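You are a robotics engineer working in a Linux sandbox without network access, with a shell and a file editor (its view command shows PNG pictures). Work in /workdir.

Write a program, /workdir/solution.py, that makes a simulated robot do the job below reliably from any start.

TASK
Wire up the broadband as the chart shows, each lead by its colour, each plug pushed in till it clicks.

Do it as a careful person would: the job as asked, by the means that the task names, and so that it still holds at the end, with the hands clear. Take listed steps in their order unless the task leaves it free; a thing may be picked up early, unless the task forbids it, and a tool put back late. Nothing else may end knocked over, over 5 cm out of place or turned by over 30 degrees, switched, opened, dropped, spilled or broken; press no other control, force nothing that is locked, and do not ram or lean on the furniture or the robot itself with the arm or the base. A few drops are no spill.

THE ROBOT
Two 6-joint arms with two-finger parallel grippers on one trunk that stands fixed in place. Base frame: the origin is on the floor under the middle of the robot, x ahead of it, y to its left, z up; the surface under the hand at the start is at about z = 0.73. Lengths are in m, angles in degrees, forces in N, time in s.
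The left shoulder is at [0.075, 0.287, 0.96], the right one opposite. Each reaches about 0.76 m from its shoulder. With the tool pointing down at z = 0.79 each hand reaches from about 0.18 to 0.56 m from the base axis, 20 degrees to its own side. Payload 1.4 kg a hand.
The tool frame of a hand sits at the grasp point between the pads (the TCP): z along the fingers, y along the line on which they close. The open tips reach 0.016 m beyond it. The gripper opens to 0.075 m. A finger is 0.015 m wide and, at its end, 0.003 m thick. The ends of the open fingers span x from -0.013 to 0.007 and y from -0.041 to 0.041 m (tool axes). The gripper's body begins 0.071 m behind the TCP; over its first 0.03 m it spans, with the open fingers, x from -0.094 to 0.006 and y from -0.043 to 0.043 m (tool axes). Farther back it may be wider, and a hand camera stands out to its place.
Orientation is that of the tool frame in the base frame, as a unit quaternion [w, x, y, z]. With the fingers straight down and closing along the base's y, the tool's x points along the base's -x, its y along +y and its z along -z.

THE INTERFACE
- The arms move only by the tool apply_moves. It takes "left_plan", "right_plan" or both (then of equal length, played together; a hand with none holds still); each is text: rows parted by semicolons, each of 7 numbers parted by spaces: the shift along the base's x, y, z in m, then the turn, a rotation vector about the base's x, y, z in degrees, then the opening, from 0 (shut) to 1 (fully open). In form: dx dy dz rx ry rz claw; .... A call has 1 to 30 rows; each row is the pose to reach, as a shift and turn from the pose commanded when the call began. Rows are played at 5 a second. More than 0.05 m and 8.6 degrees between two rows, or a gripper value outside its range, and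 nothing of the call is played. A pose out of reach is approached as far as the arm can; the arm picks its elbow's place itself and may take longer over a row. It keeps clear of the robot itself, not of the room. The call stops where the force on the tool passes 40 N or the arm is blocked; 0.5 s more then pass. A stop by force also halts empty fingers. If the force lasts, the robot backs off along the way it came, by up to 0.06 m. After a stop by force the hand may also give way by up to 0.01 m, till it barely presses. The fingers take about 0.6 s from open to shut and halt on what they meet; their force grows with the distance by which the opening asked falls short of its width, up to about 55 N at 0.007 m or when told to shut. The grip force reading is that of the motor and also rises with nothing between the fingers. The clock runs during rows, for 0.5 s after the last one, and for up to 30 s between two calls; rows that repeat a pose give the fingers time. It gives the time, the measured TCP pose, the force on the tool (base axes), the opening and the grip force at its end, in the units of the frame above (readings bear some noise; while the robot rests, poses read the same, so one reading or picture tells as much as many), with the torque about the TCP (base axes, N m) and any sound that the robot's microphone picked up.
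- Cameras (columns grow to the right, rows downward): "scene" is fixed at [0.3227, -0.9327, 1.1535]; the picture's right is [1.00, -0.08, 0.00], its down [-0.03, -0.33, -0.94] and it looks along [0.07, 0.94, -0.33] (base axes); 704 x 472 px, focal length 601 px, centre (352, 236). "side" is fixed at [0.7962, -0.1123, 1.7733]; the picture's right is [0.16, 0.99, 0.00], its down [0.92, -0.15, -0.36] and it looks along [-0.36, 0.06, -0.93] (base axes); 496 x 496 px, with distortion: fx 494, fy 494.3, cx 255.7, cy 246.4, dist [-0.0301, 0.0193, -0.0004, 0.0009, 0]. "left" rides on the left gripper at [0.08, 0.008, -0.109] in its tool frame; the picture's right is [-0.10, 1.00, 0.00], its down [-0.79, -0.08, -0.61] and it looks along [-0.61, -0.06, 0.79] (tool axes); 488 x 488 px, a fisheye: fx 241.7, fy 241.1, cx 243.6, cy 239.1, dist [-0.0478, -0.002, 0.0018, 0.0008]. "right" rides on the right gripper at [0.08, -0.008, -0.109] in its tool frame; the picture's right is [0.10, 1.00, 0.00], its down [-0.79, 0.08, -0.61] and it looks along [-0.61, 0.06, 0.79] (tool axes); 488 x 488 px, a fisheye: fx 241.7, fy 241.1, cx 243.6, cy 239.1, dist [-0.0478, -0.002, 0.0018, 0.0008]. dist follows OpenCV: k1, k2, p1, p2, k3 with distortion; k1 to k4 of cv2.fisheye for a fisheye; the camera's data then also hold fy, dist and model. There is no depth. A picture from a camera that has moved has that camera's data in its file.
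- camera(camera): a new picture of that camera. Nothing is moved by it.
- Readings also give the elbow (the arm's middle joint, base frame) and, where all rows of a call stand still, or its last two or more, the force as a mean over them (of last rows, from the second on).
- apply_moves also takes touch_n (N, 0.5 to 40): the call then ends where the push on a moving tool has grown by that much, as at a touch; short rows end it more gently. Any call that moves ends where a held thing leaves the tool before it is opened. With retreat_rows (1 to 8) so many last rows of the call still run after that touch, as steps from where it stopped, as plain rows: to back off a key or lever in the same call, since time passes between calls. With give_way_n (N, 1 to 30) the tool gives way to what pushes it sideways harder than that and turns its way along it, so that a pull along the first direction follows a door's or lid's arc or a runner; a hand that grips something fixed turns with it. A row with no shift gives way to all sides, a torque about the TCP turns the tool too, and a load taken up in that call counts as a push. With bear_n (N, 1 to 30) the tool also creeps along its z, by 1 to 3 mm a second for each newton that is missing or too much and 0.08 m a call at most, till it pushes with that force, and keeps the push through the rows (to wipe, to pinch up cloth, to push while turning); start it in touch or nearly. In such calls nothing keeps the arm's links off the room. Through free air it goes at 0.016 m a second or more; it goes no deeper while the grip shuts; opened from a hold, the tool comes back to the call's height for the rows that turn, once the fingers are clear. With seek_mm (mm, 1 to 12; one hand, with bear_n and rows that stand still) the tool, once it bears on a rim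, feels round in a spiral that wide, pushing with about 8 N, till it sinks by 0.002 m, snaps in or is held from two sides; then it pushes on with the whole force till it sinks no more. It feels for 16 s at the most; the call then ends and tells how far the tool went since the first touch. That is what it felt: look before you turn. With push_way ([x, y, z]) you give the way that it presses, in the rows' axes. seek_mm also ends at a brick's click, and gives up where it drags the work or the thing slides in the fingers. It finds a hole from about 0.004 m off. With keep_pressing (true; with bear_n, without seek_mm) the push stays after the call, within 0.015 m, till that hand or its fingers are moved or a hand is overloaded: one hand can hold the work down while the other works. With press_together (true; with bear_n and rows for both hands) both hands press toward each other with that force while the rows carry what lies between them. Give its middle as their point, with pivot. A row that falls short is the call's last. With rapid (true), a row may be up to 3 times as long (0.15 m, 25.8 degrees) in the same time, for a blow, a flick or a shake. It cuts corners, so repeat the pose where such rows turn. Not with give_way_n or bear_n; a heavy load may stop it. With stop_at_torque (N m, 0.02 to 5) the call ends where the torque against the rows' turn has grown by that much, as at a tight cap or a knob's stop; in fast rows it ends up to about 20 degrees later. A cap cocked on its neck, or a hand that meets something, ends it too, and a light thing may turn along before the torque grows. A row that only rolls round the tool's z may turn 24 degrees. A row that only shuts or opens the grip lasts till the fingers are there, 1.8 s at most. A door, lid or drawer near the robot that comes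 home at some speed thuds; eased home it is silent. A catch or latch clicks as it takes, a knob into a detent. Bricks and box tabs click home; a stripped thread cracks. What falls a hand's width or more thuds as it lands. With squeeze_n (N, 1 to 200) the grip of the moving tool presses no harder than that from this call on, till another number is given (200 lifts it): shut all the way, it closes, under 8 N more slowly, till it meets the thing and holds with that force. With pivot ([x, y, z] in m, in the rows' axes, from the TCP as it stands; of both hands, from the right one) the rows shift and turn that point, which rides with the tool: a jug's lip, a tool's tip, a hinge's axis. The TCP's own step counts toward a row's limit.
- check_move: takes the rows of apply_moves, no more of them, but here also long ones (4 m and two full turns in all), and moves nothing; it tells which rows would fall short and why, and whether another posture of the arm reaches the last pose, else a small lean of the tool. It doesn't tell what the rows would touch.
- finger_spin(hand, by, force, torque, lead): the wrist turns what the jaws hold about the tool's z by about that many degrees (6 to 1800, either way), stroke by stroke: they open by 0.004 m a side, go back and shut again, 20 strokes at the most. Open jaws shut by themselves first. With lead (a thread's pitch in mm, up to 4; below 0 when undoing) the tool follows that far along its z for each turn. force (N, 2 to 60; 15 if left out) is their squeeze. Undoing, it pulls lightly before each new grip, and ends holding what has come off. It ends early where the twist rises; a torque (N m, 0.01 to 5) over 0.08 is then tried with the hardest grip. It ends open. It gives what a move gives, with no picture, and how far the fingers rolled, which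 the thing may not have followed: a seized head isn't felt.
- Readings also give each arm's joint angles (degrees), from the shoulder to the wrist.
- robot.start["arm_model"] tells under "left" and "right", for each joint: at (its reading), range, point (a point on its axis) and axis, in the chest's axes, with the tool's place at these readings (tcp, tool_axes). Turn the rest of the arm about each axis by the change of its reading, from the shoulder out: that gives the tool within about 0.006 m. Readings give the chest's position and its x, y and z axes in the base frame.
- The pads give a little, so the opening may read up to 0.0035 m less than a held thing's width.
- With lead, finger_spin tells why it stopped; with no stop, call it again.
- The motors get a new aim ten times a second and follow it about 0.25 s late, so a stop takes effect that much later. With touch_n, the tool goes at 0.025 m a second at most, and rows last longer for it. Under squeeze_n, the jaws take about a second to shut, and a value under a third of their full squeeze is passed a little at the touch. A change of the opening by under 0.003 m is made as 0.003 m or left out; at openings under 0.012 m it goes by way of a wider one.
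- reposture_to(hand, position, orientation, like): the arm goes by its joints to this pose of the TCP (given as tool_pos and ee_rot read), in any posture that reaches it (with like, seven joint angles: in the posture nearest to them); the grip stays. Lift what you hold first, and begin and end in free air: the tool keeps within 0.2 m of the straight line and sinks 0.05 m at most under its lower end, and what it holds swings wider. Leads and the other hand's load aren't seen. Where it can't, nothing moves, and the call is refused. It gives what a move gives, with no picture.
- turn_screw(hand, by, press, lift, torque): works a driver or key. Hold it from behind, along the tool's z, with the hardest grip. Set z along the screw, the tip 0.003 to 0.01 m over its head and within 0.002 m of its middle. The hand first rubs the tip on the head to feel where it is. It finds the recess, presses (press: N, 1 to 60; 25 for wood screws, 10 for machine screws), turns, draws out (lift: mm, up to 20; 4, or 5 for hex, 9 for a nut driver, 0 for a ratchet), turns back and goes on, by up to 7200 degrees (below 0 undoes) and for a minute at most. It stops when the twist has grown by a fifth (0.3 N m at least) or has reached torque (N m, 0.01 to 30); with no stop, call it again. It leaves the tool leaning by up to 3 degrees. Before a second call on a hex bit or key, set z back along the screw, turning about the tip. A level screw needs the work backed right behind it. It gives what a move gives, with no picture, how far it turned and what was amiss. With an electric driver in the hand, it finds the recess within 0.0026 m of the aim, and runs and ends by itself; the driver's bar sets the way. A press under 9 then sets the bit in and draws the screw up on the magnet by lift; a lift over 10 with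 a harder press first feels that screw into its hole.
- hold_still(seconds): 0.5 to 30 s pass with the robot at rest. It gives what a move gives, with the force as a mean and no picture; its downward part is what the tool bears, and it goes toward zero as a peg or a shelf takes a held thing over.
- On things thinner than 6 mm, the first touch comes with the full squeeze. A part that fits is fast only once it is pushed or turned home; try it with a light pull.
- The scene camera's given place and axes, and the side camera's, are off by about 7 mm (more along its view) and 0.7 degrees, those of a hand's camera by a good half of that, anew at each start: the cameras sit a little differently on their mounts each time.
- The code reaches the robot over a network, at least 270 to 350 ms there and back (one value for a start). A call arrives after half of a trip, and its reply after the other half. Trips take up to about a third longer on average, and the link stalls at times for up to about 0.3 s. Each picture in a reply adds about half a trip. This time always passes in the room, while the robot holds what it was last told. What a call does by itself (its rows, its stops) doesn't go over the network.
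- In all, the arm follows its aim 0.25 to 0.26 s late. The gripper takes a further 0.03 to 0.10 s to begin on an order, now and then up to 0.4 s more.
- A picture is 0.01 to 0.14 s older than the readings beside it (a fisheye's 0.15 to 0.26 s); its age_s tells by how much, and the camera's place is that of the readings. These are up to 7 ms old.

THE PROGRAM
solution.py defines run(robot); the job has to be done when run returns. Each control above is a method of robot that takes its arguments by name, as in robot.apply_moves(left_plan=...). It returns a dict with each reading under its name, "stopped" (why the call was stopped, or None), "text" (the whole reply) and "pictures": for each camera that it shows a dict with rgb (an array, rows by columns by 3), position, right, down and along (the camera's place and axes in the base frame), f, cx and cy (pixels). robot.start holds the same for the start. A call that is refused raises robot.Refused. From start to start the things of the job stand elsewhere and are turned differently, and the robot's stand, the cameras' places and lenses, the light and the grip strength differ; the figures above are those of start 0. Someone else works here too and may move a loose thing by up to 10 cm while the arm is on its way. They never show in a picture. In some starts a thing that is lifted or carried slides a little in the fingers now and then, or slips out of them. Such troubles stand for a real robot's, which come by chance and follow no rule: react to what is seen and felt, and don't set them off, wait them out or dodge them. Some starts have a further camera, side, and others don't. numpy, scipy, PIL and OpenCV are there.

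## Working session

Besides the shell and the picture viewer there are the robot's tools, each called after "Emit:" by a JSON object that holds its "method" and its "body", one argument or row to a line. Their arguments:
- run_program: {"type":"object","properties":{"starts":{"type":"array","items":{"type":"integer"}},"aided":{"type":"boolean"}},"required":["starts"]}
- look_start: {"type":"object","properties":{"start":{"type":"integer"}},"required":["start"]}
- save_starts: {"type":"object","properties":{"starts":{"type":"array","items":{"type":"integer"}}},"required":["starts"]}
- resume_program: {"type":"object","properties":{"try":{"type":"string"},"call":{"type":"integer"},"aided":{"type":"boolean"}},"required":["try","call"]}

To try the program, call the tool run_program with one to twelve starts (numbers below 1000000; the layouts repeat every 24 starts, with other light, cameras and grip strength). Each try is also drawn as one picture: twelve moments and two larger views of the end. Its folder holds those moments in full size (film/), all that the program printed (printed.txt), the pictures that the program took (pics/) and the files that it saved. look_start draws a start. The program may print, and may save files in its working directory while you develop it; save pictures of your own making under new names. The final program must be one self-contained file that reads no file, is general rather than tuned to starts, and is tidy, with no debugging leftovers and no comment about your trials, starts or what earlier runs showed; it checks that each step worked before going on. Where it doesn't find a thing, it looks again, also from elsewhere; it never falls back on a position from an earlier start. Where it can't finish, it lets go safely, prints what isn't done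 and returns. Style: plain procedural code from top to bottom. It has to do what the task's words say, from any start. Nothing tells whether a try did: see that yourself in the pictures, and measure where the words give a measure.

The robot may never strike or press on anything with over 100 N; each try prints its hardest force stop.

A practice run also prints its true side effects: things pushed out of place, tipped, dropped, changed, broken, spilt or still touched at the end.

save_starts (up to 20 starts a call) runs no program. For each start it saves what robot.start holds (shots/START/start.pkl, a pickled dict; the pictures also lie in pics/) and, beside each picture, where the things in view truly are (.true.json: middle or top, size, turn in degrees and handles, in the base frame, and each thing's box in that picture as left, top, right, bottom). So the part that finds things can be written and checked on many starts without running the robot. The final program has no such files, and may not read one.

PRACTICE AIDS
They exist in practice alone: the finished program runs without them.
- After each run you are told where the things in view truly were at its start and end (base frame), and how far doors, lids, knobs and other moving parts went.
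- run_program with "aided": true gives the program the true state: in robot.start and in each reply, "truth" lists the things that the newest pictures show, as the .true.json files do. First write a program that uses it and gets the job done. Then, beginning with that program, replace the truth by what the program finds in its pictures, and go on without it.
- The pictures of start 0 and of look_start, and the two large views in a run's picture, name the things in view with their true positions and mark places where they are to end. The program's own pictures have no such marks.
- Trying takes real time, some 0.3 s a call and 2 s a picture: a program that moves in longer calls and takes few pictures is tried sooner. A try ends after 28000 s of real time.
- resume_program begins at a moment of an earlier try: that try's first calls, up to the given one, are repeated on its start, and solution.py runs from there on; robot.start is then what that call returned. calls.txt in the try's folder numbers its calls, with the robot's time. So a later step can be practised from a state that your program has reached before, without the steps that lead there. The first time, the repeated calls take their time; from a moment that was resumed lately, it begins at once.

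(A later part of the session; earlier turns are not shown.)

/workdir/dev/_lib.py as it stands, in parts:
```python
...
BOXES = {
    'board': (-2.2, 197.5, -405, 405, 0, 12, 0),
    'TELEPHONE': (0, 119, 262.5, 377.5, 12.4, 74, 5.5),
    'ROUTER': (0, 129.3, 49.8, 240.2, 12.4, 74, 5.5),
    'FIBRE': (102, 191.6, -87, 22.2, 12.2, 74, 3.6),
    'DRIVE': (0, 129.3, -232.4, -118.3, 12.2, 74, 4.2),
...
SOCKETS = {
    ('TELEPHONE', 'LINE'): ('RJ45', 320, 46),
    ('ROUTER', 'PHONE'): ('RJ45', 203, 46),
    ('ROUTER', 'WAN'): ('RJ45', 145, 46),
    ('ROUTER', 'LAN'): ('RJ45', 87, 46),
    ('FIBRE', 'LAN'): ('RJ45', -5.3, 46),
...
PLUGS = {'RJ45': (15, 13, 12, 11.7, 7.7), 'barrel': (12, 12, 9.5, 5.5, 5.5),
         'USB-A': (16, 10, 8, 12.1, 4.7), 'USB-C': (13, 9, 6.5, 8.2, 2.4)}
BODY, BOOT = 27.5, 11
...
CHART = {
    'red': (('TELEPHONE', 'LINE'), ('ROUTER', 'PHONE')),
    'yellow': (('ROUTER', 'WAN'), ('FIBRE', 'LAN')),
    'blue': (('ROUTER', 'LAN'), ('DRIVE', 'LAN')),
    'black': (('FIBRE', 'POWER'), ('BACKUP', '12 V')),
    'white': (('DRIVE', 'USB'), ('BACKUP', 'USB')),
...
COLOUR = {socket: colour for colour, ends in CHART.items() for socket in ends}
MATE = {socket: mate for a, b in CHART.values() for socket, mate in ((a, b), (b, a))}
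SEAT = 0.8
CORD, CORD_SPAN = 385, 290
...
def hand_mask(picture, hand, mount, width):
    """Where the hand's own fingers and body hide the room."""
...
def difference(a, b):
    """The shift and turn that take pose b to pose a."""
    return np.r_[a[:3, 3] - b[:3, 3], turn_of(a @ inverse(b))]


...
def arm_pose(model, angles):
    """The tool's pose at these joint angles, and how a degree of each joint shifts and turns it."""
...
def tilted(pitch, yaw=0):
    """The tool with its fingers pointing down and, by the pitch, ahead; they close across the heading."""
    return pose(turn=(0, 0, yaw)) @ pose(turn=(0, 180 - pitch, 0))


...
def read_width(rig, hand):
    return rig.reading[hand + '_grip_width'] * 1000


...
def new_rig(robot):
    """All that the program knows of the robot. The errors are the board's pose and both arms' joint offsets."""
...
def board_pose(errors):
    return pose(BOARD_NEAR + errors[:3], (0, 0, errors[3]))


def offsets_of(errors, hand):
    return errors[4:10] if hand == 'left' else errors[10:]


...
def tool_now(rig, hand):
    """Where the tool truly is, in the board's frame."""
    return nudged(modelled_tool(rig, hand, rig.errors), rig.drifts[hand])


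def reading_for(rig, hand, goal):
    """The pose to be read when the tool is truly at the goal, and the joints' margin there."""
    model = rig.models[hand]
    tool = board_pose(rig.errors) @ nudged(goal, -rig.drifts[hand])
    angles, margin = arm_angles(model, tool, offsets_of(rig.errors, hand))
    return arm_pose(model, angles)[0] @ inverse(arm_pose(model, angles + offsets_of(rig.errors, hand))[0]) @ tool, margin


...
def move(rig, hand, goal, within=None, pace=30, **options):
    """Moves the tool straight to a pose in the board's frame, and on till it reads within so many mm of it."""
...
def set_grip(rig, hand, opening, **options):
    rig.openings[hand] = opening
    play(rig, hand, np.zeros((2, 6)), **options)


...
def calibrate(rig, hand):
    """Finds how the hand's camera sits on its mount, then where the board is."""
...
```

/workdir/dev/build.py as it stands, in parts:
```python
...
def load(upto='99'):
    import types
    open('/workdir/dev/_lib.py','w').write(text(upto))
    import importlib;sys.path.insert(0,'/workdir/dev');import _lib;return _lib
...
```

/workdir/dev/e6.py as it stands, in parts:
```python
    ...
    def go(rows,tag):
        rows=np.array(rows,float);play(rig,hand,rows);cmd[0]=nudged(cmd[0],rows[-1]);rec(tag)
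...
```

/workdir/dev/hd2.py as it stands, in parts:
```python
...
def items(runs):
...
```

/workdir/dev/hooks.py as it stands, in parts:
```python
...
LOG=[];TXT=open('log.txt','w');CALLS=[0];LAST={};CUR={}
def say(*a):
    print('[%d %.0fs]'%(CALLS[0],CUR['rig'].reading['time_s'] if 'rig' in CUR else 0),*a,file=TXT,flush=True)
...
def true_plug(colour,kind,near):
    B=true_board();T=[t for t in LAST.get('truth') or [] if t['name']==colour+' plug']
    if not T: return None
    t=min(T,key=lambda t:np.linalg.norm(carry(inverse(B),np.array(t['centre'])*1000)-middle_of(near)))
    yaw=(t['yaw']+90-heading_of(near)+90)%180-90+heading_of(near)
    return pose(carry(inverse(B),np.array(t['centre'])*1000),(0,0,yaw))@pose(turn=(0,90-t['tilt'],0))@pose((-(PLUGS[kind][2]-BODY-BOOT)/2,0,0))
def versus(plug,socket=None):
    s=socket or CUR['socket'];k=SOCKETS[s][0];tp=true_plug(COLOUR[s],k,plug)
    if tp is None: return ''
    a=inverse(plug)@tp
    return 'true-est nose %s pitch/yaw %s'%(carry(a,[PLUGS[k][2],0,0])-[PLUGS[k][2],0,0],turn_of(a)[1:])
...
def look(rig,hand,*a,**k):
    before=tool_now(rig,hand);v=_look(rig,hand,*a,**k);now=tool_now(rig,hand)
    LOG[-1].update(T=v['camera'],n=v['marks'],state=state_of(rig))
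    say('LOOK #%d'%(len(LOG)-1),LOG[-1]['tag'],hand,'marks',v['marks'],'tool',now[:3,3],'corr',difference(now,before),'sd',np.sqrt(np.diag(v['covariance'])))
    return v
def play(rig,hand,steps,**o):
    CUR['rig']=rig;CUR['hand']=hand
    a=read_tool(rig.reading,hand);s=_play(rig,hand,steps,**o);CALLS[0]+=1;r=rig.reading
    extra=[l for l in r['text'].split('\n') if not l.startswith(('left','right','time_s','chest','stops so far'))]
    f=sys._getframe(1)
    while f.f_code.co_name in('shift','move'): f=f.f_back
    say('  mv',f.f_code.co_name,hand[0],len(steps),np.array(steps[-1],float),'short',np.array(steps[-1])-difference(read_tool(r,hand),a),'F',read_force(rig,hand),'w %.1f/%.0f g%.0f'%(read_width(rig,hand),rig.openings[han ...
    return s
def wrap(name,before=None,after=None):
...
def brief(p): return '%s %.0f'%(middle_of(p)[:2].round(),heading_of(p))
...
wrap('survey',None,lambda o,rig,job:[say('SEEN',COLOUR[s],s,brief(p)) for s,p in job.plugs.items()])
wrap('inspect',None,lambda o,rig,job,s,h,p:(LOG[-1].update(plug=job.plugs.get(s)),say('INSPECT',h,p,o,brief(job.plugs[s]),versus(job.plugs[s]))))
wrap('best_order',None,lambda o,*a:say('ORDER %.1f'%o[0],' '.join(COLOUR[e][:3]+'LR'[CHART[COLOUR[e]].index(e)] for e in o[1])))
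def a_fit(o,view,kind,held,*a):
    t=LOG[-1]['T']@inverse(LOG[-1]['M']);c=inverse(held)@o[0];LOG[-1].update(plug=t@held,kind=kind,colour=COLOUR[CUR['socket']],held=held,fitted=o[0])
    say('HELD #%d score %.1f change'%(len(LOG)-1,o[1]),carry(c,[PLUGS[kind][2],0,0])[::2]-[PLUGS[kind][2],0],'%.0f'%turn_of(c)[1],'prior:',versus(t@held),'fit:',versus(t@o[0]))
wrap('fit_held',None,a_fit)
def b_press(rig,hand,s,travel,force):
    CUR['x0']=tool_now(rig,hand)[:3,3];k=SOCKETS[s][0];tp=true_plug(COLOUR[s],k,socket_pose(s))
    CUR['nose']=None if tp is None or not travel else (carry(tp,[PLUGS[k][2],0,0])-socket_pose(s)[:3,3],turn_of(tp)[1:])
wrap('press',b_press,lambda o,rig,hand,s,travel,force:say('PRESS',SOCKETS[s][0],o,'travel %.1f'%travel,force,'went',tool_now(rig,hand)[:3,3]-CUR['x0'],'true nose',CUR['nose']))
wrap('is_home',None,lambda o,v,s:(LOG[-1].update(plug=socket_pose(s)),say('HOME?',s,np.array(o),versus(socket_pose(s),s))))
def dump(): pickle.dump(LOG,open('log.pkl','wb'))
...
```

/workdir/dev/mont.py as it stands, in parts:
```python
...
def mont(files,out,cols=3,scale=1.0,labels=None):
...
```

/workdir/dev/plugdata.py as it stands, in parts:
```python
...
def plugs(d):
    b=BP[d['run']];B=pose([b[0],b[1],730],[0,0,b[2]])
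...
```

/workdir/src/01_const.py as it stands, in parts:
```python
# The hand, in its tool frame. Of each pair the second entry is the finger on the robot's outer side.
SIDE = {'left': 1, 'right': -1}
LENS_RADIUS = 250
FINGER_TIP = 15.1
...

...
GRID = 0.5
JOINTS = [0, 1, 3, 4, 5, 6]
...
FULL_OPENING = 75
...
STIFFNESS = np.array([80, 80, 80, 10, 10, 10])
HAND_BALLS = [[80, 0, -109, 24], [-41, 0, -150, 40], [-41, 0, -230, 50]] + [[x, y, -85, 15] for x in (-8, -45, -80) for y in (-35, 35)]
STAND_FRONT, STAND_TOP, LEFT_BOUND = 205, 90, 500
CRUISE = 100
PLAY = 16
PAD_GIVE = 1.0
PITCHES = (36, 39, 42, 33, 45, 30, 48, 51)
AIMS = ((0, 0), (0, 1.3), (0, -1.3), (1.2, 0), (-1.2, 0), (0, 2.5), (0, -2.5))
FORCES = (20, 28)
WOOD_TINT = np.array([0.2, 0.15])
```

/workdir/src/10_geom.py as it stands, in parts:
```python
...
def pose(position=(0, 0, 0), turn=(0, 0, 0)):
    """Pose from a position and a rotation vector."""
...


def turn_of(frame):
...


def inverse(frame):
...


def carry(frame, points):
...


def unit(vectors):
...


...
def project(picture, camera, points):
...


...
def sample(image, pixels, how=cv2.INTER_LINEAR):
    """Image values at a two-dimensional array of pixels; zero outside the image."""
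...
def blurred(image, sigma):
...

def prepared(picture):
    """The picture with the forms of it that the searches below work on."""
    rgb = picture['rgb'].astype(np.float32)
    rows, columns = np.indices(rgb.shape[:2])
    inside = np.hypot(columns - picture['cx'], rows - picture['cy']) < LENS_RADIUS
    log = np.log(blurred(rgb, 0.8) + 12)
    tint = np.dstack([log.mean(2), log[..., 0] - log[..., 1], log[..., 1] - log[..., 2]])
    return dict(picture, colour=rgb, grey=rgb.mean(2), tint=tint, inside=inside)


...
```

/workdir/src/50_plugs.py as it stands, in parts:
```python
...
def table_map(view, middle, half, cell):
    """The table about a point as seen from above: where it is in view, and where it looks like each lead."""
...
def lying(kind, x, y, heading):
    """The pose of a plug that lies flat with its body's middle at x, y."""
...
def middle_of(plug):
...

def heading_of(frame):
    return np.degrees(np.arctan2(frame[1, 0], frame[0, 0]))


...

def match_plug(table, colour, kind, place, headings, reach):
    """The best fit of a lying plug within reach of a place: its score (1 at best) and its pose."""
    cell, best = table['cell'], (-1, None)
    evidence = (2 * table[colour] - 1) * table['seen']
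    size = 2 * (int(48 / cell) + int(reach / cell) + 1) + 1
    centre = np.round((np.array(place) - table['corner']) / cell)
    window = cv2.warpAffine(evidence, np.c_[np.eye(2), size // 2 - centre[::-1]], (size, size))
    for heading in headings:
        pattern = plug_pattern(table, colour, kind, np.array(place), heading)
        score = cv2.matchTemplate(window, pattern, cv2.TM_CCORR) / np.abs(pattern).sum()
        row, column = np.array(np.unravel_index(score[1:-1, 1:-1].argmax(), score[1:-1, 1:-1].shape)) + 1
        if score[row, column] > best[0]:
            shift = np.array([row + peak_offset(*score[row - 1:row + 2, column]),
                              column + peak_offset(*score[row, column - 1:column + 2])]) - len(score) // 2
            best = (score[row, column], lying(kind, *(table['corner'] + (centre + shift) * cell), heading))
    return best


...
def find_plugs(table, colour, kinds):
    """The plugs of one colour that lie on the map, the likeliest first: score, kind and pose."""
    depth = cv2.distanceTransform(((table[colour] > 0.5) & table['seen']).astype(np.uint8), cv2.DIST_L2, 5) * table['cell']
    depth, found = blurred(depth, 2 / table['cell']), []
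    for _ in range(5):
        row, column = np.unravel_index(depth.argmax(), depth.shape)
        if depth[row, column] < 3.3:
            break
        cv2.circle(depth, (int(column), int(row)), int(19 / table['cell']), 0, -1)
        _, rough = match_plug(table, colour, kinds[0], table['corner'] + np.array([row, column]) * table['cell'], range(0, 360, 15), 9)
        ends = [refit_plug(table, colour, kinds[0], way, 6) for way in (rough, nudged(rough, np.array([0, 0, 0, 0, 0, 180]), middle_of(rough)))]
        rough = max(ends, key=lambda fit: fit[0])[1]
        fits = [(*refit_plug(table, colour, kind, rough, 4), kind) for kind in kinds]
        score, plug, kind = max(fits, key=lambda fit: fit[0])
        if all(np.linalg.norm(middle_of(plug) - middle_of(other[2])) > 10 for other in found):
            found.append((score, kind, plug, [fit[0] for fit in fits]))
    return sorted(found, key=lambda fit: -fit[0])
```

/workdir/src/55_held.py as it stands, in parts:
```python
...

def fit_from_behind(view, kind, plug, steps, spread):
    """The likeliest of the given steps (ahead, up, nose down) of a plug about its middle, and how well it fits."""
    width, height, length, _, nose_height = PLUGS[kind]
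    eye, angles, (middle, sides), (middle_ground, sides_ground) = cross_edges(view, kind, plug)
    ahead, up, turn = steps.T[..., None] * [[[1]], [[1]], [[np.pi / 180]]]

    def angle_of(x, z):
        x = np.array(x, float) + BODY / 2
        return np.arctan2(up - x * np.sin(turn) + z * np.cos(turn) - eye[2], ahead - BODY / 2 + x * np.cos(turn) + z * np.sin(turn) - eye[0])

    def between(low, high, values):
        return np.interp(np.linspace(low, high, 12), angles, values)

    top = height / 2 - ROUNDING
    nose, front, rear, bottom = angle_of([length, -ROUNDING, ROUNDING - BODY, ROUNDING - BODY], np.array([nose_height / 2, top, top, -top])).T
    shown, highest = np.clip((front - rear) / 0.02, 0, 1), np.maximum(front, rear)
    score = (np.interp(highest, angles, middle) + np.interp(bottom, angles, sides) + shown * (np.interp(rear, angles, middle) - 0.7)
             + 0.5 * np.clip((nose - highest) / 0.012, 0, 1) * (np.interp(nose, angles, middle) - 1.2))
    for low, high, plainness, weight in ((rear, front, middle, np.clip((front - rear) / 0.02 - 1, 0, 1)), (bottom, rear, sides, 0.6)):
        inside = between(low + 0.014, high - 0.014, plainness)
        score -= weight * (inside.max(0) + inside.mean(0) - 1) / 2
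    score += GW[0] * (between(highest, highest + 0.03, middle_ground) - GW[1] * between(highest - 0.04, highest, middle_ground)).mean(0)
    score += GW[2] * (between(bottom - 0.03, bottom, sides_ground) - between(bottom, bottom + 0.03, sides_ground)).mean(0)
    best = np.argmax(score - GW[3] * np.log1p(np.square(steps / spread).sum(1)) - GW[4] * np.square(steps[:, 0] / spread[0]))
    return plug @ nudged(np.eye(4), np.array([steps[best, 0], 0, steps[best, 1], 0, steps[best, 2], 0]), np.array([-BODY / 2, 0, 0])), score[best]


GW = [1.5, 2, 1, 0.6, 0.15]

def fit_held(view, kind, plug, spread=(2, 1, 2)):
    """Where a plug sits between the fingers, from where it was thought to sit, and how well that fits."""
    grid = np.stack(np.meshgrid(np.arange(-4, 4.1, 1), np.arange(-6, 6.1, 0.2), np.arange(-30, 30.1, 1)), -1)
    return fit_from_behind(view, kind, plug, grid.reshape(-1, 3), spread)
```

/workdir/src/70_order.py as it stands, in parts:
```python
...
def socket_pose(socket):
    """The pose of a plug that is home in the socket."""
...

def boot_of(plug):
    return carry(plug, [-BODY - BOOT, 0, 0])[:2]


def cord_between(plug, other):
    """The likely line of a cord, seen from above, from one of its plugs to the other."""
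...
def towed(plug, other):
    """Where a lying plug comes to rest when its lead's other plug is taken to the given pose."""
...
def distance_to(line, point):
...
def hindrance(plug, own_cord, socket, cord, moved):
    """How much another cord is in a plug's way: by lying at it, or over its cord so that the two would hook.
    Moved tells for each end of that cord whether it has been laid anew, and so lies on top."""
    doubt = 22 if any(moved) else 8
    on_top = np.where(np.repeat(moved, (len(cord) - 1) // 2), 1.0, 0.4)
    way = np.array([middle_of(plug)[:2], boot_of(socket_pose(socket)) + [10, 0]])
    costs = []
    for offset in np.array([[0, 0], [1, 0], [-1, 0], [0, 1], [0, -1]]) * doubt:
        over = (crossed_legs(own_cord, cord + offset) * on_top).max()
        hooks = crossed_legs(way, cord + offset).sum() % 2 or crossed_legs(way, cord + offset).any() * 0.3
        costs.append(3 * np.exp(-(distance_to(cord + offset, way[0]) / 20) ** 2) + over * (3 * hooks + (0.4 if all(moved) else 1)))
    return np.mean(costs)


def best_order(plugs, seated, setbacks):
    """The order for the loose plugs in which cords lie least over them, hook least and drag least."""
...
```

```bash
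cd /workdir && python - <<'E'
p='/workdir/src/50_plugs.py';s=open(p).read()
s=s.replace("""def match_plug(table, colour, kind, place, headings, reach):""","""def other_leads(table, colour):
    return np.max([table[other] for other in CHART if other != colour], 0) > 0.5


def match_plug(table, colour, kind, place, headings, reach):""")
s=s.replace("""    evidence = (2 * table[colour] - 1) * table['seen']
""","""    evidence = (2 * table[colour] - 1) * (table['seen'] & ~other_leads(table, colour))
""")
s=s.replace("""    depth = cv2.distanceTransform(((table[colour] > 0.5) & table['seen']).astype(np.uint8), cv2.DIST_L2, 5) * table['cell']
    depth, found = blurred(depth, 2 / table['cell']), []
""","""    own = (table[colour] > 0.5) & table['seen']
    own |= (cv2.morphologyEx(own.astype(np.uint8), cv2.MORPH_CLOSE, disc(4.5 / table['cell'])) > 0) & (
        cv2.dilate(other_leads(table, colour).astype(np.uint8), disc(2 / table['cell'])) > 0)
    depth, found = blurred(cv2.distanceTransform(own.astype(np.uint8), cv2.DIST_L2, 5) * table['cell'], 2 / table['cell']), []
""")
s+='''

def map_values(table, layer, points):
    """A layer of the map at a two-dimensional array of places."""
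    return sample(layer.astype(np.float32), ((points[..., :2] - table['corner']) / table['cell'])[..., ::-1])


def cord_behind(table, colour, plug):
    """The first stretch of a lying plug's cord: places 5 mm apart, and at each the heading toward the plug."""
    bends = np.array(list(itertools.product(np.arange(-12, 12.1, 1.5), repeat=3))).repeat(6, 1)
    headings = heading_of(plug) + np.cumsum(bends, 1)
    places = boot_of(plug) - 5 * np.cumsum(np.stack([np.cos(np.radians(headings)), np.sin(np.radians(headings))], -1), 1)
    best = np.argmax(map_values(table, blurred(table[colour], 1.5 / table['cell']), places).sum(1) - np.abs(bends).mean(1) / 6)
    return places[best], headings[best]


def clearance(table, colours, colour, plug):
    """For each cell of the map, how far it is from the leads of these colours, but for the plug and its own cord."""
    cell, own = table['cell'], np.zeros(table['seen'].shape, np.uint8)
    for line, width in ((carry(plug, [[2, 0, 0], [-BODY, 0, 0]])[:, :2], 26), (np.r_[[middle_of(plug)[:2]], cord_behind(table, colour, plug)[0]], 18)):
        cv2.polylines(own, [np.round((line - table['corner']) / cell)[:, ::-1].astype(np.int32)], False, 1, int(width / cell))
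    taken = np.zeros(own.shape, bool)
    for other in colours:
        shown = ((table[other] > 0.5) & table['seen'] & ((own == 0) | (other != colour))).astype(np.uint8)
        _, labels, boxes, _ = cv2.connectedComponentsWithStats(cv2.morphologyEx(shown, cv2.MORPH_OPEN, disc(1 / cell)))
        taken |= (labels > 0) & (np.hypot(boxes[:, 2], boxes[:, 3]) * cell > 24)[labels]
    return cv2.distanceTransform(1 - taken.astype(np.uint8), cv2.DIST_L2, 5).clip(0, 40 / cell) * cell


def room_about(table, layer, plug, rear, front, width):
    """The least clearance in a rectangle that is given in a plug's frame."""
    points = np.stack(np.broadcast_arrays(np.linspace(rear, front, 14)[:, None], np.linspace(-width, width, 14) / 2, 0), -1)
    return map_values(table, layer, carry(plug, points)).min()
'''
s=s.replace("""def heading_of(frame):""","""def boot_of(plug):
    return carry(plug, [-BODY - BOOT, 0, 0])[:2]


def heading_of(frame):""")
open(p,'w').write(s)
p='/workdir/src/70_order.py';s=open(p).read()
s=s.replace("""def boot_of(plug):
    return carry(plug, [-BODY - BOOT, 0, 0])[:2]


""","")
s=s.replace("costs.append(3 * np.exp(-(distance_to(cord + offset, way[0]) / 20) ** 2) + over * (3 * hooks + (0.4 if all(moved) else 1)))","costs.append(4 * np.exp(-(distance_to(cord + offset, way[0]) / 24) ** 2) + over * (1.2 * hooks + (0.3 if all(moved) else 0.7)))")
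open(p,'w').write(s)
p='/workdir/src/10_geom.py';s=open(p).read()
s=s.replace("""def prepared(picture):""","""def disc(radius):
    return cv2.getStructuringElement(cv2.MORPH_ELLIPSE, (2 * int(round(radius)) + 1,) * 2)


def prepared(picture):""")
open(p,'w').write(s)
p='/workdir/src/01_const.py';s=open(p).read()
s=s.replace("PLAY = 16","PLAYS = (16, 9)").replace("AIMS = ((0, 0), (0, 1.3), (0, -1.3), (1.2, 0), (-1.2, 0), (0, 2.5), (0, -2.5))","AIMS = (0, 0, 2, -2)").replace("FORCES = (20, 28)","FORCES = (22, 28)")
open(p,'w').write(s)
E
cat > src/80_work.py <<'E'


# ---------------------------------------------------------------- reach and room

def grasp_pose(plug, pitch, yaw=0):
    """The tool astride a plug's body, with its fingertips level with the plug's underside if that lies flat."""
    lowest = 7 * abs(np.sin(np.radians(pitch))) + FINGER_TIP * np.cos(np.radians(pitch))
    tool = pose(middle_of(plug), (0, 0, heading_of(plug) + yaw)) @ pose((-min(8.5, pitch / 3), 0, 0)) @ tilted(pitch)
    tool[2, 3] = lowest
    return tool


def room_for(rig, hand, tool, width):
    """The joints' margin at a pose of the tool; below zero also where the hand would meet something fixed."""
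    fingers = [[x, side * (width / 2 + out), z, 1] for side in (1, -1)
               for x, out, z in ((7, 2, 14), (-8, 2, 14), (7, 8, -13), (-23, 4, -5), (-33, 4, -20), (7, 19, -40), (-45, 4, -40), (-58, 4, -60))]
    balls = np.array(fingers + HAND_BALLS)
    middles, radii = carry(tool, balls[:, :3]), balls[:, 3]
    boxes = np.array(list(BOXES.values()))[:, :6].reshape(-1, 1, 3, 2)
    gaps = np.linalg.norm(middles - np.clip(middles, boxes[..., 0], boxes[..., 1]), axis=2).min(0)
    stand = (carry(board_pose(rig.errors), middles)[:, 0] - radii < STAND_FRONT) & (middles[:, 2] - radii < STAND_TOP)
    if (gaps < radii).any() or (middles[:, 1] + radii > LEFT_BOUND).any() or stand.any() or (middles[:, 2] < radii - 3).any():
        return -1
    return reading_for(rig, hand, tool)[1]


def plan_grasp(rig, plug, kind, goal, pitches, yaw=0):
    """A hand and a pitch with which a lying plug can be taken and brought to the goal; None if there is none."""
    for least in (8, 3):
        for pitch in pitches:
            tool, width = grasp_pose(plug, pitch, yaw), PLUGS[kind][0]
            margins = {hand: min(room_for(rig, hand, tool, width + PLAYS[0]), room_for(rig, hand, goal @ inverse(plug) @ tool, width)) for hand in SIDE}
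            able = [hand for hand in SIDE if margins[hand] > least]
            if able:
                return max(able, key=lambda hand: margins[hand] + 10 * (hand == rig.active)), pitch
    return None


def rise(rig, hand, level=CRUISE):
    tool = tool_now(rig, hand)
    if tool[2, 3] < level - 15:
        move(rig, hand, pose((0, 0, level - tool[2, 3])) @ tool, pace=20)
    tool = tool_now(rig, hand)
    if tool[0, 3] > 30 and tool[2, 3] < 170:
        move(rig, hand, pose((-25 - tool[0, 3], 0, 0)) @ tool)


def ahead_of_base(rig, x):
    return x - board_pose(rig.errors)[0, 3]


def park(rig, hand):
    rise(rig, hand, 150)
    move(rig, hand, pose((ahead_of_base(rig, 350), 370 * SIDE[hand], 220)) @ tilted(15), pace=48)


def take_turn(rig, hand):
    """Gives the room over the table to this hand."""
    if rig.active not in (None, hand):
        park(rig, rig.active)
    rig.active = hand


def at_height(tool, level):
    return pose((0, 0, level - tool[2, 3])) @ tool


# ---------------------------------------------------------------- finding the plugs

def survey(rig, job):
    """Looks the table over and gives each open socket a lying plug of its colour."""
    sightings, number = [], job.surveys
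    job.surveys += 1
    colours = sorted({COLOUR[socket] for socket in SOCKETS if socket not in job.seated})
    for hand in sorted(SIDE, key=lambda hand: hand != rig.active):
        take_turn(rig, hand)
        rise(rig, hand)
        rig.openings[hand] = FULL_OPENING
        for y in SIDE[hand] * (np.array([100, 330]) + (0, -50, 30)[number % 3]):
            move(rig, hand, pose((ahead_of_base(rig, (400, 450, 370)[number % 3]), y, 185)) @ tilted(20), pace=48)
            table = table_map(look(rig, hand), [-160, y], [170, 200], 1.0)
            for colour in colours:
                kinds = [SOCKETS[socket][0] for socket in CHART[colour]]
                sightings += [(score - abs(middle_of(plug)[1] - y) / 3000, colour, plug, scores[-1] - scores[0])
                              for score, _, plug, scores in find_plugs(table, colour, list(dict.fromkeys(kinds))) if score > 0.5]
    for colour in colours:
        found, sockets = [], [socket for socket in CHART[colour] if socket not in job.seated]
        for _, _, plug, width in sorted((seen for seen in sightings if seen[1] == colour), key=lambda seen: -seen[0]):
            if len(found) < len(sockets) and all(np.linalg.norm(middle_of(plug) - middle_of(other)) > 15 for other, _ in found):
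                found.append((plug, width))
        found.sort(key=lambda seen: seen[1] if colour == 'white' else -seen[0][1, 3])
        for socket in sockets:
            job.plugs.pop(socket, None)
        job.plugs.update(zip(sockets, (plug for plug, _ in found)))


def inspect(rig, job, socket, hand):
    """Looks straight down on a socket's plug and notes where it lies; gives the map, or None if it isn't there."""
    take_turn(rig, hand)
    rise(rig, hand)
    rig.openings[hand] = 50
    for _ in range(3):
        x, y, _ = expected = middle_of(job.plugs[socket])
        tools = [pose((min(x + ahead, 0), min(y, 430), CRUISE + 10)) @ tilted(pitch) for ahead, pitch in ((70, 0), (50, 0), (45, 8), (20, 12), (-20, 20))]
        move(rig, hand, next((tool for tool in tools if room_for(rig, hand, tool, 50) > 3), tools[-1]), pace=45)
        table = table_map(look(rig, hand), expected, [150, 150], 0.7)
        mate = job.plugs.get(MATE[socket])
        found = [(np.linalg.norm(middle_of(plug) - expected) - 100 * score, plug)
                 for score, _, plug, _ in find_plugs(table, COLOUR[socket], [SOCKETS[socket][0]])
                 if score > 0.42 and (mate is None or np.linalg.norm(middle_of(plug) - middle_of(mate)) > 12)]
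        if not found:
            return None
        job.plugs[socket] = min(found, key=lambda seen: seen[0])[1]
        if np.linalg.norm(middle_of(job.plugs[socket]) - expected) < 30:
            break
    return table


# ---------------------------------------------------------------- taking and shifting a plug

def holds(rig, hand, width):
    return abs(read_width(rig, hand) + PAD_GIVE - width) < 0.8


def set_astride(rig, hand, tool, opening):
    """Comes down to a pose of the tool, always the same way so that the joints' friction stays the same, and grips."""
    take_turn(rig, hand)
    rise(rig, hand)
    rig.openings[hand] = opening
    move(rig, hand, at_height(tool, CRUISE), pace=45)
    look(rig, hand)
    for height in (25, 9, -1.5):
        move(rig, hand, pose((0, 0, height)) @ tool, pace=20)
    set_grip(rig, hand, 0)


def seat_in_hand(rig, hand, plug):
    """The pose in the tool's frame of a plug that has just been gripped with the fingertips on the table."""
    tool = tool_now(rig, hand)
    tool[2, 3] -= np.clip(carry(tool, [[7, 0, FINGER_TIP], [-8, 0, FINGER_TIP]])[:, 2].min(), -3, 1)
    held = inverse(tool) @ plug
    return pose((held[0, 3], 0, held[2, 3])) @ inverse(tilted(np.degrees(np.arctan2(-tool[:2, 2] @ unit(tool[:2, 0]), -tool[2, 2]))))


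def let_go(rig, hand):
    set_grip(rig, hand, read_width(rig, hand) + 13)
    tool = tool_now(rig, hand)
    move(rig, hand, at_height(pose((-15 * (tool[0, 3] > -40), 0, 0)) @ tool, max(CRUISE, tool[2, 3])), pace=15)


def lay_down(rig, hand, tool):
    """Lowers the held plug till the tool has this pose, and lets go."""
    rise(rig, hand)
    move(rig, hand, at_height(tool, CRUISE), pace=25)
    for height in (12, 0):
        move(rig, hand, pose((0, 0, height)) @ tool, pace=15)
    let_go(rig, hand)


def steps_round(lengths):
    return [pose((length * np.cos(way), length * np.sin(way), 0)) for length in lengths for way in np.radians(range(0, 360, 30))]


def strain(job, socket, plug):
    """How far a plug at this pose would have to drag its lead's other end."""
    mate = socket_pose(MATE[socket]) if MATE[socket] in job.seated else job.plugs.get(MATE[socket], plug)
    return max(np.linalg.norm(boot_of(plug) - boot_of(mate)) - CORD_SPAN, 0)


def way_out(rig, job, socket, hand, tool, table, room):
    """The shift along the table that takes a gripped plug out from under other cords before it is lifted."""
    plug, (width, _, nose, *_) = job.plugs[socket], PLUGS[SOCKETS[socket][0]]

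    def worth(step):
        halfway = pose(step[:3, 3] / 2) @ plug
        return (min(room_about(table, room, step @ plug, -BODY, nose, width), 9) - np.linalg.norm(step[:3, 3]) / 12
                - strain(job, socket, step @ plug) / 5 - 6 * (room_about(table, room, halfway, -22, -6, width + 6) < 1))

    return next(step for step in sorted([np.eye(4)] + steps_round((15, 28, 42)), key=lambda step: -worth(step))
                if not step[:3, 3].any() or room_for(rig, hand, step @ tool, width) > 1)


def shifts(job, socket, table, room, high_room):
    """Ways to shift a plug along the table, the best first: where to grip, how thick it is there, how high to keep the
    fingertips, where to take that place, and where the plug then lies. It is gripped by its body, nose, boot or cord."""
    plug, kind = job.plugs[socket], SOCKETS[socket][0]
    width, _, nose, nose_width, _ = PLUGS[kind]
    holds = [(plug, width, 0, 0), (plug, width, 5.5, 2), (plug @ pose((-20, 0, 0)), 7, 0, 2), (plug @ pose((17, 0, 0)), width, 0, 3)]
    holds += [(lying(kind, *place, heading), 4.4, 0, 3 + index / 3)
              for index, (place, heading) in enumerate(zip(*cord_behind(table, COLOUR[socket], plug))) if index % 2 and index < 16]
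    options = []
    for hold, thickness, lift, cost in holds:
        free = room_about(table, high_room if lift else room, hold, -BODY / 2 - 9, -BODY / 2 + 9, thickness + PLAYS[1] + 8)
        covered = lift and room_about(table, room, plug, -BODY, 0, width - 4) < 1
        cost += 25 * (free < 1 or covered) - min(free, 6) / 2
        for step in steps_round((25, 45, 70, 100)):
            goal, length = step @ hold, np.linalg.norm(step[:3, 3])
            if thickness > 5:
                goal = lying(kind, *middle_of(goal)[:2], heading_of(hold) - np.clip(heading_of(hold) - np.clip(heading_of(hold), -25, 25), -90, 90))
                spot = goal @ inverse(hold) @ plug
            elif step[:2, 3] @ hold[:2, 0] < -0.4 * length:
                trail = unit(middle_of(plug) - middle_of(goal))[:2]
                spot = lying(kind, *(middle_of(goal)[:2] + trail * np.linalg.norm(middle_of(plug) - middle_of(hold))),
                             np.degrees(np.arctan2(trail[1], trail[0])))
            else:
                continue
            crossing = min(room_about(table, high_room, pose(step[:3, 3] * part) @ hold, -BODY / 2 - 5, -BODY / 2 + 5, thickness + 6) for part in (0.33, 0.67, 1))
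            gain = min(room_about(table, room, spot, -BODY - 4, nose, width + PLAYS[1] + 8), 14)
            options.append((cost + length / 15 + 8 * (crossing < 1) - 1.5 * gain + 20 * (gain < 1) + strain(job, socket, spot) / 3,
                            hold, thickness, lift, goal, spot))
    return [option[1:] for option in sorted(options, key=lambda option: option[0])]


def shift_plug(rig, job, socket, table, room):
    """Shifts a plug that is covered, hemmed in or out of reach to where it can be taken."""
    kind = SOCKETS[socket][0]
    hanging = [colour for colour, ends in CHART.items() if job.seated & set(ends)]
    options = shifts(job, socket, table, room, clearance(table, hanging, COLOUR[socket], job.plugs[socket]))
    for final in (True, False):
        for hold, thickness, lift, goal, spot in options[:120]:
            if final and not any(min(room_for(rig, hand, grasp_pose(spot, 40), 40), room_for(rig, hand, socket_pose(socket) @ inverse(spot) @ grasp_pose(spot, 40), 15)) > 3 for hand in SIDE):
                continue
            for yaw in (0, 180):
                plan = plan_grasp(rig, hold, kind, goal, (14, 0, 28), yaw)
                if plan:
                    hand, tool = plan[0], pose((0, 0, lift)) @ grasp_pose(hold, plan[1], yaw)
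                    set_astride(rig, hand, tool, thickness + PLAYS[1] + 2)
                    gripped = read_width(rig, hand) > 1.5
                    if gripped:
                        move(rig, hand, pose((0, 0, 4)) @ goal @ inverse(hold) @ tool, pace=10)
                        job.plugs[socket] = spot
                    let_go(rig, hand)
                    return 'shifted' if gripped else 'not gripped'
    return 'out of reach'


# ---------------------------------------------------------------- pushing home

def press(rig, hand, socket, step, force):
    """Moves the held plug by the step, pushes it straight ahead (below zero: pulls) with up to the force and eases off.
    The joints are springs, so each is led beyond its place by just what its share of the push bends it.
    Gives whether a click was heard."""
    model, angles = rig.models[hand], np.array(rig.reading[hand + '_joint angles'])[JOINTS]
    tool, axes = tool_now(rig, hand), board_pose(rig.errors)[:3, :3]
    slopes = arm_pose(model, angles + offsets_of(rig.errors, hand))[1]
    lever = axes @ (socket_pose(socket)[:3, 3] - tool[:3, 3])
    torques = np.sign(force) * (np.degrees(slopes[:3]).T @ axes[:, 0] + slopes[3:].T @ np.cross(lever, axes[:, 0])) / 1000
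    here = reading_for(rig, hand, tool)[0]
    ahead, aside = (difference(reading_for(rig, hand, pose(part * np.array(step)) @ tool)[0], here)[:3] for part in ([1, 0, 0], [0, 1, 1]))
    top = abs(force)
    forces = np.r_[0, 0, 0.5, 1, 2, 3, np.arange(4.5, top, 2.5), top, np.arange(top - 3.7, 0, -3.7), 0, 0]
    start = arm_pose(model, angles)[0]
    stopped = play(rig, hand, [difference(pose(aside + ahead * min((row + 1) / 10, 1)) @ arm_pose(model, angles + np.degrees(push * torques / STIFFNESS))[0], start)
                               for row, push in enumerate(forces)])
    text = rig.reading['text']
    if stopped:
        play(rig, hand, np.zeros((5, 6)))
        text += '\n' + rig.reading['text']
    return any(line.startswith('heard') and ('snap' in line or 'click' in line) for line in text.splitlines())


def nose_at(rig, hand, socket, held):
    """Where the held plug's tip is, from the middle of the socket's mouth."""
    return carry(inverse(socket_pose(socket)) @ tool_now(rig, hand) @ held, [PLUGS[SOCKETS[socket][0]][2] - SEAT, 0, 0])


def push_home(rig, hand, socket, held):
    """Brings the held plug before its socket, aims and pushes; again a little off the aim if it misses the mouth."""
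    kind, home = SOCKETS[socket][0], socket_pose(socket)
    width, _, nose, *_ = PLUGS[kind]

    def tool_at(gap, up=0, dip=0):
        return home @ pose((SEAT - nose - gap, 0, up), (0, dip, 0)) @ inverse(held)

    over = at_height(tool_at(35, 0, 20), CRUISE)
    for x in sorted({min(over[0, 3], -40), over[0, 3]}):
        if move(rig, hand, pose((x - over[0, 3], 0, 0)) @ over, pace=25):
            return False
    gripped = held
    for attempt, up in enumerate(AIMS):
        if move(rig, hand, tool_at(35, -3, 20), pace=15) or not holds(rig, hand, width):
            return False
        view = look(rig, hand)
        tool = tool_now(rig, hand)
        fitted, score = fit_held(view, kind, tool @ gripped, 0.4 if attempt else 0.8)
        change = inverse(tool @ gripped) @ fitted
        slipped = score > 4 and (attempt or abs(carry(change, [nose, 0, 0])[2]) > 1.6 or abs(turn_of(change)[1]) > 3.5)
        held = gripped @ change if slipped else gripped
        if room_for(rig, hand, tool_at(SEAT - nose), width) < 0:
            return False
        for gap in (16, 10, 6, 3.5):
            if move(rig, hand, tool_at(gap, up), pace=15):
                return False
            if gap < 16:
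                look(rig, hand)
                miss = nose_at(rig, hand, socket, held) - [0, 0, up]
                if gap < 10 and np.linalg.norm(miss[1:]) < 0.9:
                    break
        if press(rig, hand, socket, [nose - SEAT, 0, 0] - miss, FORCES[0]) or press(rig, hand, socket, [0, 0, 0], FORCES[1]):
            return True
        depth = nose_at(rig, hand, socket, held)[0]
        if depth > 2:
            press(rig, hand, socket, [-depth - 5, 0, 0], -16)
        if depth > nose - 3.5 and attempt:
            break
    move(rig, hand, tool_at(35), pace=15)
    return False


def stands_out(view, socket):
    """How far out of its socket a plug seems to stand, and how plainly it shows."""
    steps = np.outer(np.arange(-9, 3.1, 0.25), [1, 0, 0])
    plug, score = fit_from_behind(view, SOCKETS[socket][0], socket_pose(socket), steps, 0.2)
    return socket_pose(socket)[0, 3] - plug[0, 3], score


def note_seated(job, socket):
    job.seated.add(socket)
    job.plugs.pop(socket, None)
    if MATE[socket] in job.plugs:
        job.plugs[MATE[socket]] = towed(job.plugs[MATE[socket]], socket_pose(socket))


def wire(rig, job, socket):
    """One try at bringing a socket's plug home; gives how it ended."""
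    kind = SOCKETS[socket][0]
    width = PLUGS[kind][0]
    plan = plan_grasp(rig, job.plugs[socket], kind, socket_pose(socket), PITCHES)
    table = inspect(rig, job, socket, plan[0] if plan else 'left' if job.plugs[socket][1, 3] > 0 else 'right')
    if table is None:
        return 'lost'
    plug = job.plugs[socket]
    room = clearance(table, CHART, COLOUR[socket], plug)
    plan = plan_grasp(rig, plug, kind, socket_pose(socket), PITCHES)
    plays = [play for play in PLAYS if room_about(table, room, plug, -BODY + 1, -5, width + play + 8) > 1]
    job.visits[socket] += 1
    if not plan or (not plays and job.visits[socket] % 4):
        return shift_plug(rig, job, socket, table, room)
    hand, tool = plan[0], grasp_pose(plug, plan[1])
    set_astride(rig, hand, tool, width + max(plays, default=PLAYS[1]))
    if not holds(rig, hand, width):
        mistaken = MATE[socket] in job.plugs and holds(rig, hand, PLUGS[SOCKETS[MATE[socket]][0]][0])
        if mistaken:
            job.plugs[socket], job.plugs[MATE[socket]] = job.plugs[MATE[socket]], plug
        let_go(rig, hand)
        return 'mistaken' if mistaken else 'not gripped'
    held = seat_in_hand(rig, hand, plug)
    step = way_out(rig, job, socket, hand, tool, table, room)
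    if step[:3, 3].any():
        move(rig, hand, pose((0, 0, 4)) @ step @ tool, pace=10)
    job.plugs[socket] = step @ plug
    rise(rig, hand)
    if not push_home(rig, hand, socket, held):
        if read_width(rig, hand) < 3:
            let_go(rig, hand)
            return 'lost'
        lay_down(rig, hand, step @ tool)
        return 'no click'
    let_go(rig, hand)
    stands_out(look(rig, hand), socket)
    note_seated(job, socket)
    return 'home'


def run(robot):
    rig = new_rig(robot)
    job = SimpleNamespace(plugs={}, seated=set(), setbacks=collections.Counter(), visits=collections.Counter(), surveys=0)
    for hand in ('right', 'left'):
        take_turn(rig, hand)
        calibrate(rig, hand)
    work(rig, job)


def work(rig, job):
    outcome = None
    for _ in range(26):
        if len(job.seated) == len(SOCKETS) or job.surveys > 3:
            break
        if outcome == 'lost' or not job.plugs:
            survey(rig, job)
        order = best_order(job.plugs, job.seated, job.setbacks)[1]
        if order:
            outcome = wire(rig, job, order[0])
            job.setbacks[order[0]] += 2 * (outcome not in ('home', 'shifted', 'mistaken'))
    park(rig, rig.active)
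E
python - <<'E'
p='/workdir/src/55_held.py';s=open(p).read()
s=s.replace("def fit_from_behind(view, kind, plug, steps, spread):","def fit_from_behind(view, kind, plug, steps, trust):")
s=s.replace('''and how well it fits."""
    width, height, length''','''and how well it fits.
    The trust says how strongly small steps are preferred."""
    width, height, length''')
s=s.replace("GW[3] * np.log1p(np.square(steps / spread).sum(1)) - GW[4] * np.square(steps[:, 0] / spread[0]))","trust * (np.log1p(np.square(steps / (2, 1, 2)).sum(1)) + np.square(steps[:, 0] / 4)))")
s=s.replace("def fit_held(view, kind, plug, spread=(2, 1, 2)):","def fit_held(view, kind, plug, trust):").replace("grid.reshape(-1, 3), spread)","grid.reshape(-1, 3), trust)")
open(p,'w').write(s)
p='/workdir/dev/hooks.py';s=open(p).read()
a=s.index("wrap('inspect'");b=s.index("wrap('best_order'")
s=s[:a]+"""wrap('inspect',None,lambda o,rig,job,s,h:(LOG[-1].update(plug=job.plugs.get(s),seated=set(job.seated)),say('INSPECT #%d'%(len(LOG)-1),h,o is not None,brief(job.plugs[s]),versus(job.plugs[s]))))
wrap('way_out',None,lambda o,*a:say('WAYOUT',o[:2,3]) if o[:3,3].any() else None)
wrap('shifts',None,lambda o,job,s,*a:say('SHIFTS',[(brief(x[0]),x[1],x[2],brief(x[4])) for x in o[:2]]))
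wrap('set_astride',None,lambda o,rig,h,t,w:say('GRIP',h,'opening %.0f width %.1f'%(w,read_width(rig,h)),'pitch %.0f'%np.degrees(np.arccos(-t[2,2])),'off',difference(tool_now(rig,h),t)[:3]))
"""+s[b:]
a=s.index("def a_fit");b=s.index("wrap('fit_held'")
s=s[:a]+"""def a_fit(o,view,kind,plug,*a):
    t=LOG[-1]['T']@inverse(LOG[-1]['M']);c=inverse(plug)@o[0];LOG[-1].update(plug=plug,kind=kind,colour=COLOUR[CUR['socket']],held=inverse(t)@plug,fitted=inverse(t)@o[0])
    tp=true_plug(COLOUR[CUR['socket']],kind,plug)
    f=lambda c:'(%.1f %.1f %.0f)'%(*(carry(c,[PLUGS[kind][2],0,0])[::2]-[PLUGS[kind][2],0]),turn_of(c)[1])
    say('HELD #%d score %.1f fit'%(len(LOG)-1,o[1]),f(c),'true',None if tp is None else f(inverse(plug)@tp))
"""+s[b:]
s=s.replace("CUR['nose']=None if tp is None or not travel else (carry(tp,[PLUGS[k][2],0,0])-socket_pose(s)[:3,3],turn_of(tp)[1:])","CUR['nose']='' if tp is None or travel[0]<=0 else 'true nose (%.1f %.1f %.1f) tilt %.0f'%(*(carry(tp,[PLUGS[k][2]-SEAT,0,0])-socket_pose(s)[:3,3]),turn_of(tp)[1])")
s=s.replace("'travel %.1f'%travel,force,'went',tool_now(rig,hand)[:3,3]-CUR['x0'],'true nose',CUR['nose'])","np.round(travel,1),force,'went',(tool_now(rig,hand)[:3,3]-CUR['x0']).round(1),CUR['nose'])")
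s=s.replace("wrap('is_home',None,lambda o,v,s:(LOG[-1].update(plug=socket_pose(s)),say('HOME?',s,np.array(o),versus(socket_pose(s),s))))","wrap('stands_out',None,lambda o,v,s:(LOG[-1].update(plug=socket_pose(s)),say('HOME? #%d'%(len(LOG)-1),s[1],np.round(o,1),versus(socket_pose(s),s)[:32])))")
open(p,'w').write(s)
E
cat > dev/t_free.py <<'E'
from common import *
import collections
ims=[];labs=[]
for run,I in eval(sys.argv[1]):
  L=pickle.load(open('/workdir/runs/%s/log.pkl'%run,'rb'))
  for i in (I or [i for i,e in enumerate(L) if e['tag']=='inspect' and e.get('plug') is not None]):
    e=L[i];p=prepared(e['pic']);v=dict(picture=p,camera=e['T'],hidden=cv2.dilate(hand_mask(p,e['h'],e['M'],e['w']).astype('u1'),np.ones((5,5)))>0)
    s=e['socket'];c=COLOUR[s];k=SOCKETS[s][0];t0=time.time()
    T=table_map(v,middle_of(e['plug']),[150,150],0.7);F=find_plugs(T,c,[k])
    F=[f for f in F if np.linalg.norm(middle_of(f[2])-middle_of(e['plug']))<40];plug=F[0][2] if F else e['plug']
    room=clearance(T,CHART,c,plug);cord=cord_behind(T,c,plug)[0];w=PLUGS[k][0]
    r=[room_about(T,room,plug,-BODY+1,-5,w+pl+8) for pl in PLAYS];rn=room_about(T,room,plug,-BODY,PLUGS[k][2],w)
    if len(sys.argv)>2 and r[0]>1 and rn>6: continue
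    xs,ys=(T['corner'][j]+np.arange(T['seen'].shape[j])*T['cell'] for j in (0,1))
    im=(255*(sample(p['colour'],project(p,e['T'],np.stack(np.broadcast_arrays(xs[:,None],ys[None],7),-1)))/255)**0.7).astype('u1')[...,::-1].copy()
    edge=(room>0)&(room<1.1);im[edge]=(255,0,255)
    px=lambda q:np.round((np.array(q)[...,:2]-T['corner'])/T['cell'])[...,::-1].astype(np.int32)
    def rect(pl,a,b,w,col): cv2.polylines(im,[px(carry(pl,[[a,w/2,0],[b,w/2,0],[b,-w/2,0],[a,-w/2,0]]))],True,col,1)
    rect(plug,-BODY+1,-5,w+PLAYS[1]+8,(0,255,0) if r[1]>1 else (0,0,255))
    for q in px(cord): cv2.circle(im,tuple(q.tolist()),1,(255,255,0),-1)
    if r[1]<=1:
        job=SimpleNamespace(plugs={s:plug},seated=e.get('seated',set()));hang=[cc for cc,en in CHART.items() if job.seated&set(en)]
        o=shifts(job,s,T,room,clearance(T,hang,c,plug))[0];rect(o[0],-BODY/2-9,-BODY/2+9,o[1]+17,(0,255,255) if not o[2] else (255,128,0));rect(o[4],-BODY,0,w,(255,255,255))
    ims.append(im[::-1,::-1][80:-60,75:-75].copy());labs.append('%s#%d %s %.2f r%.0f n%.0f'%(run[9:],i,c[:3],F[0][0] if F else 0,r[1],rn))
mont(ims,'/workdir/view/a.png',min(6,len(ims)),1,labs)
E
cd dev && time python t_free.py "[('015_start2',[38,102,52,107]),('015_start7',[82,31]),('015_start1',[24])]"
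```

```text
real	0m5.800s
user	0m5.483s
sys	0m0.411s
```

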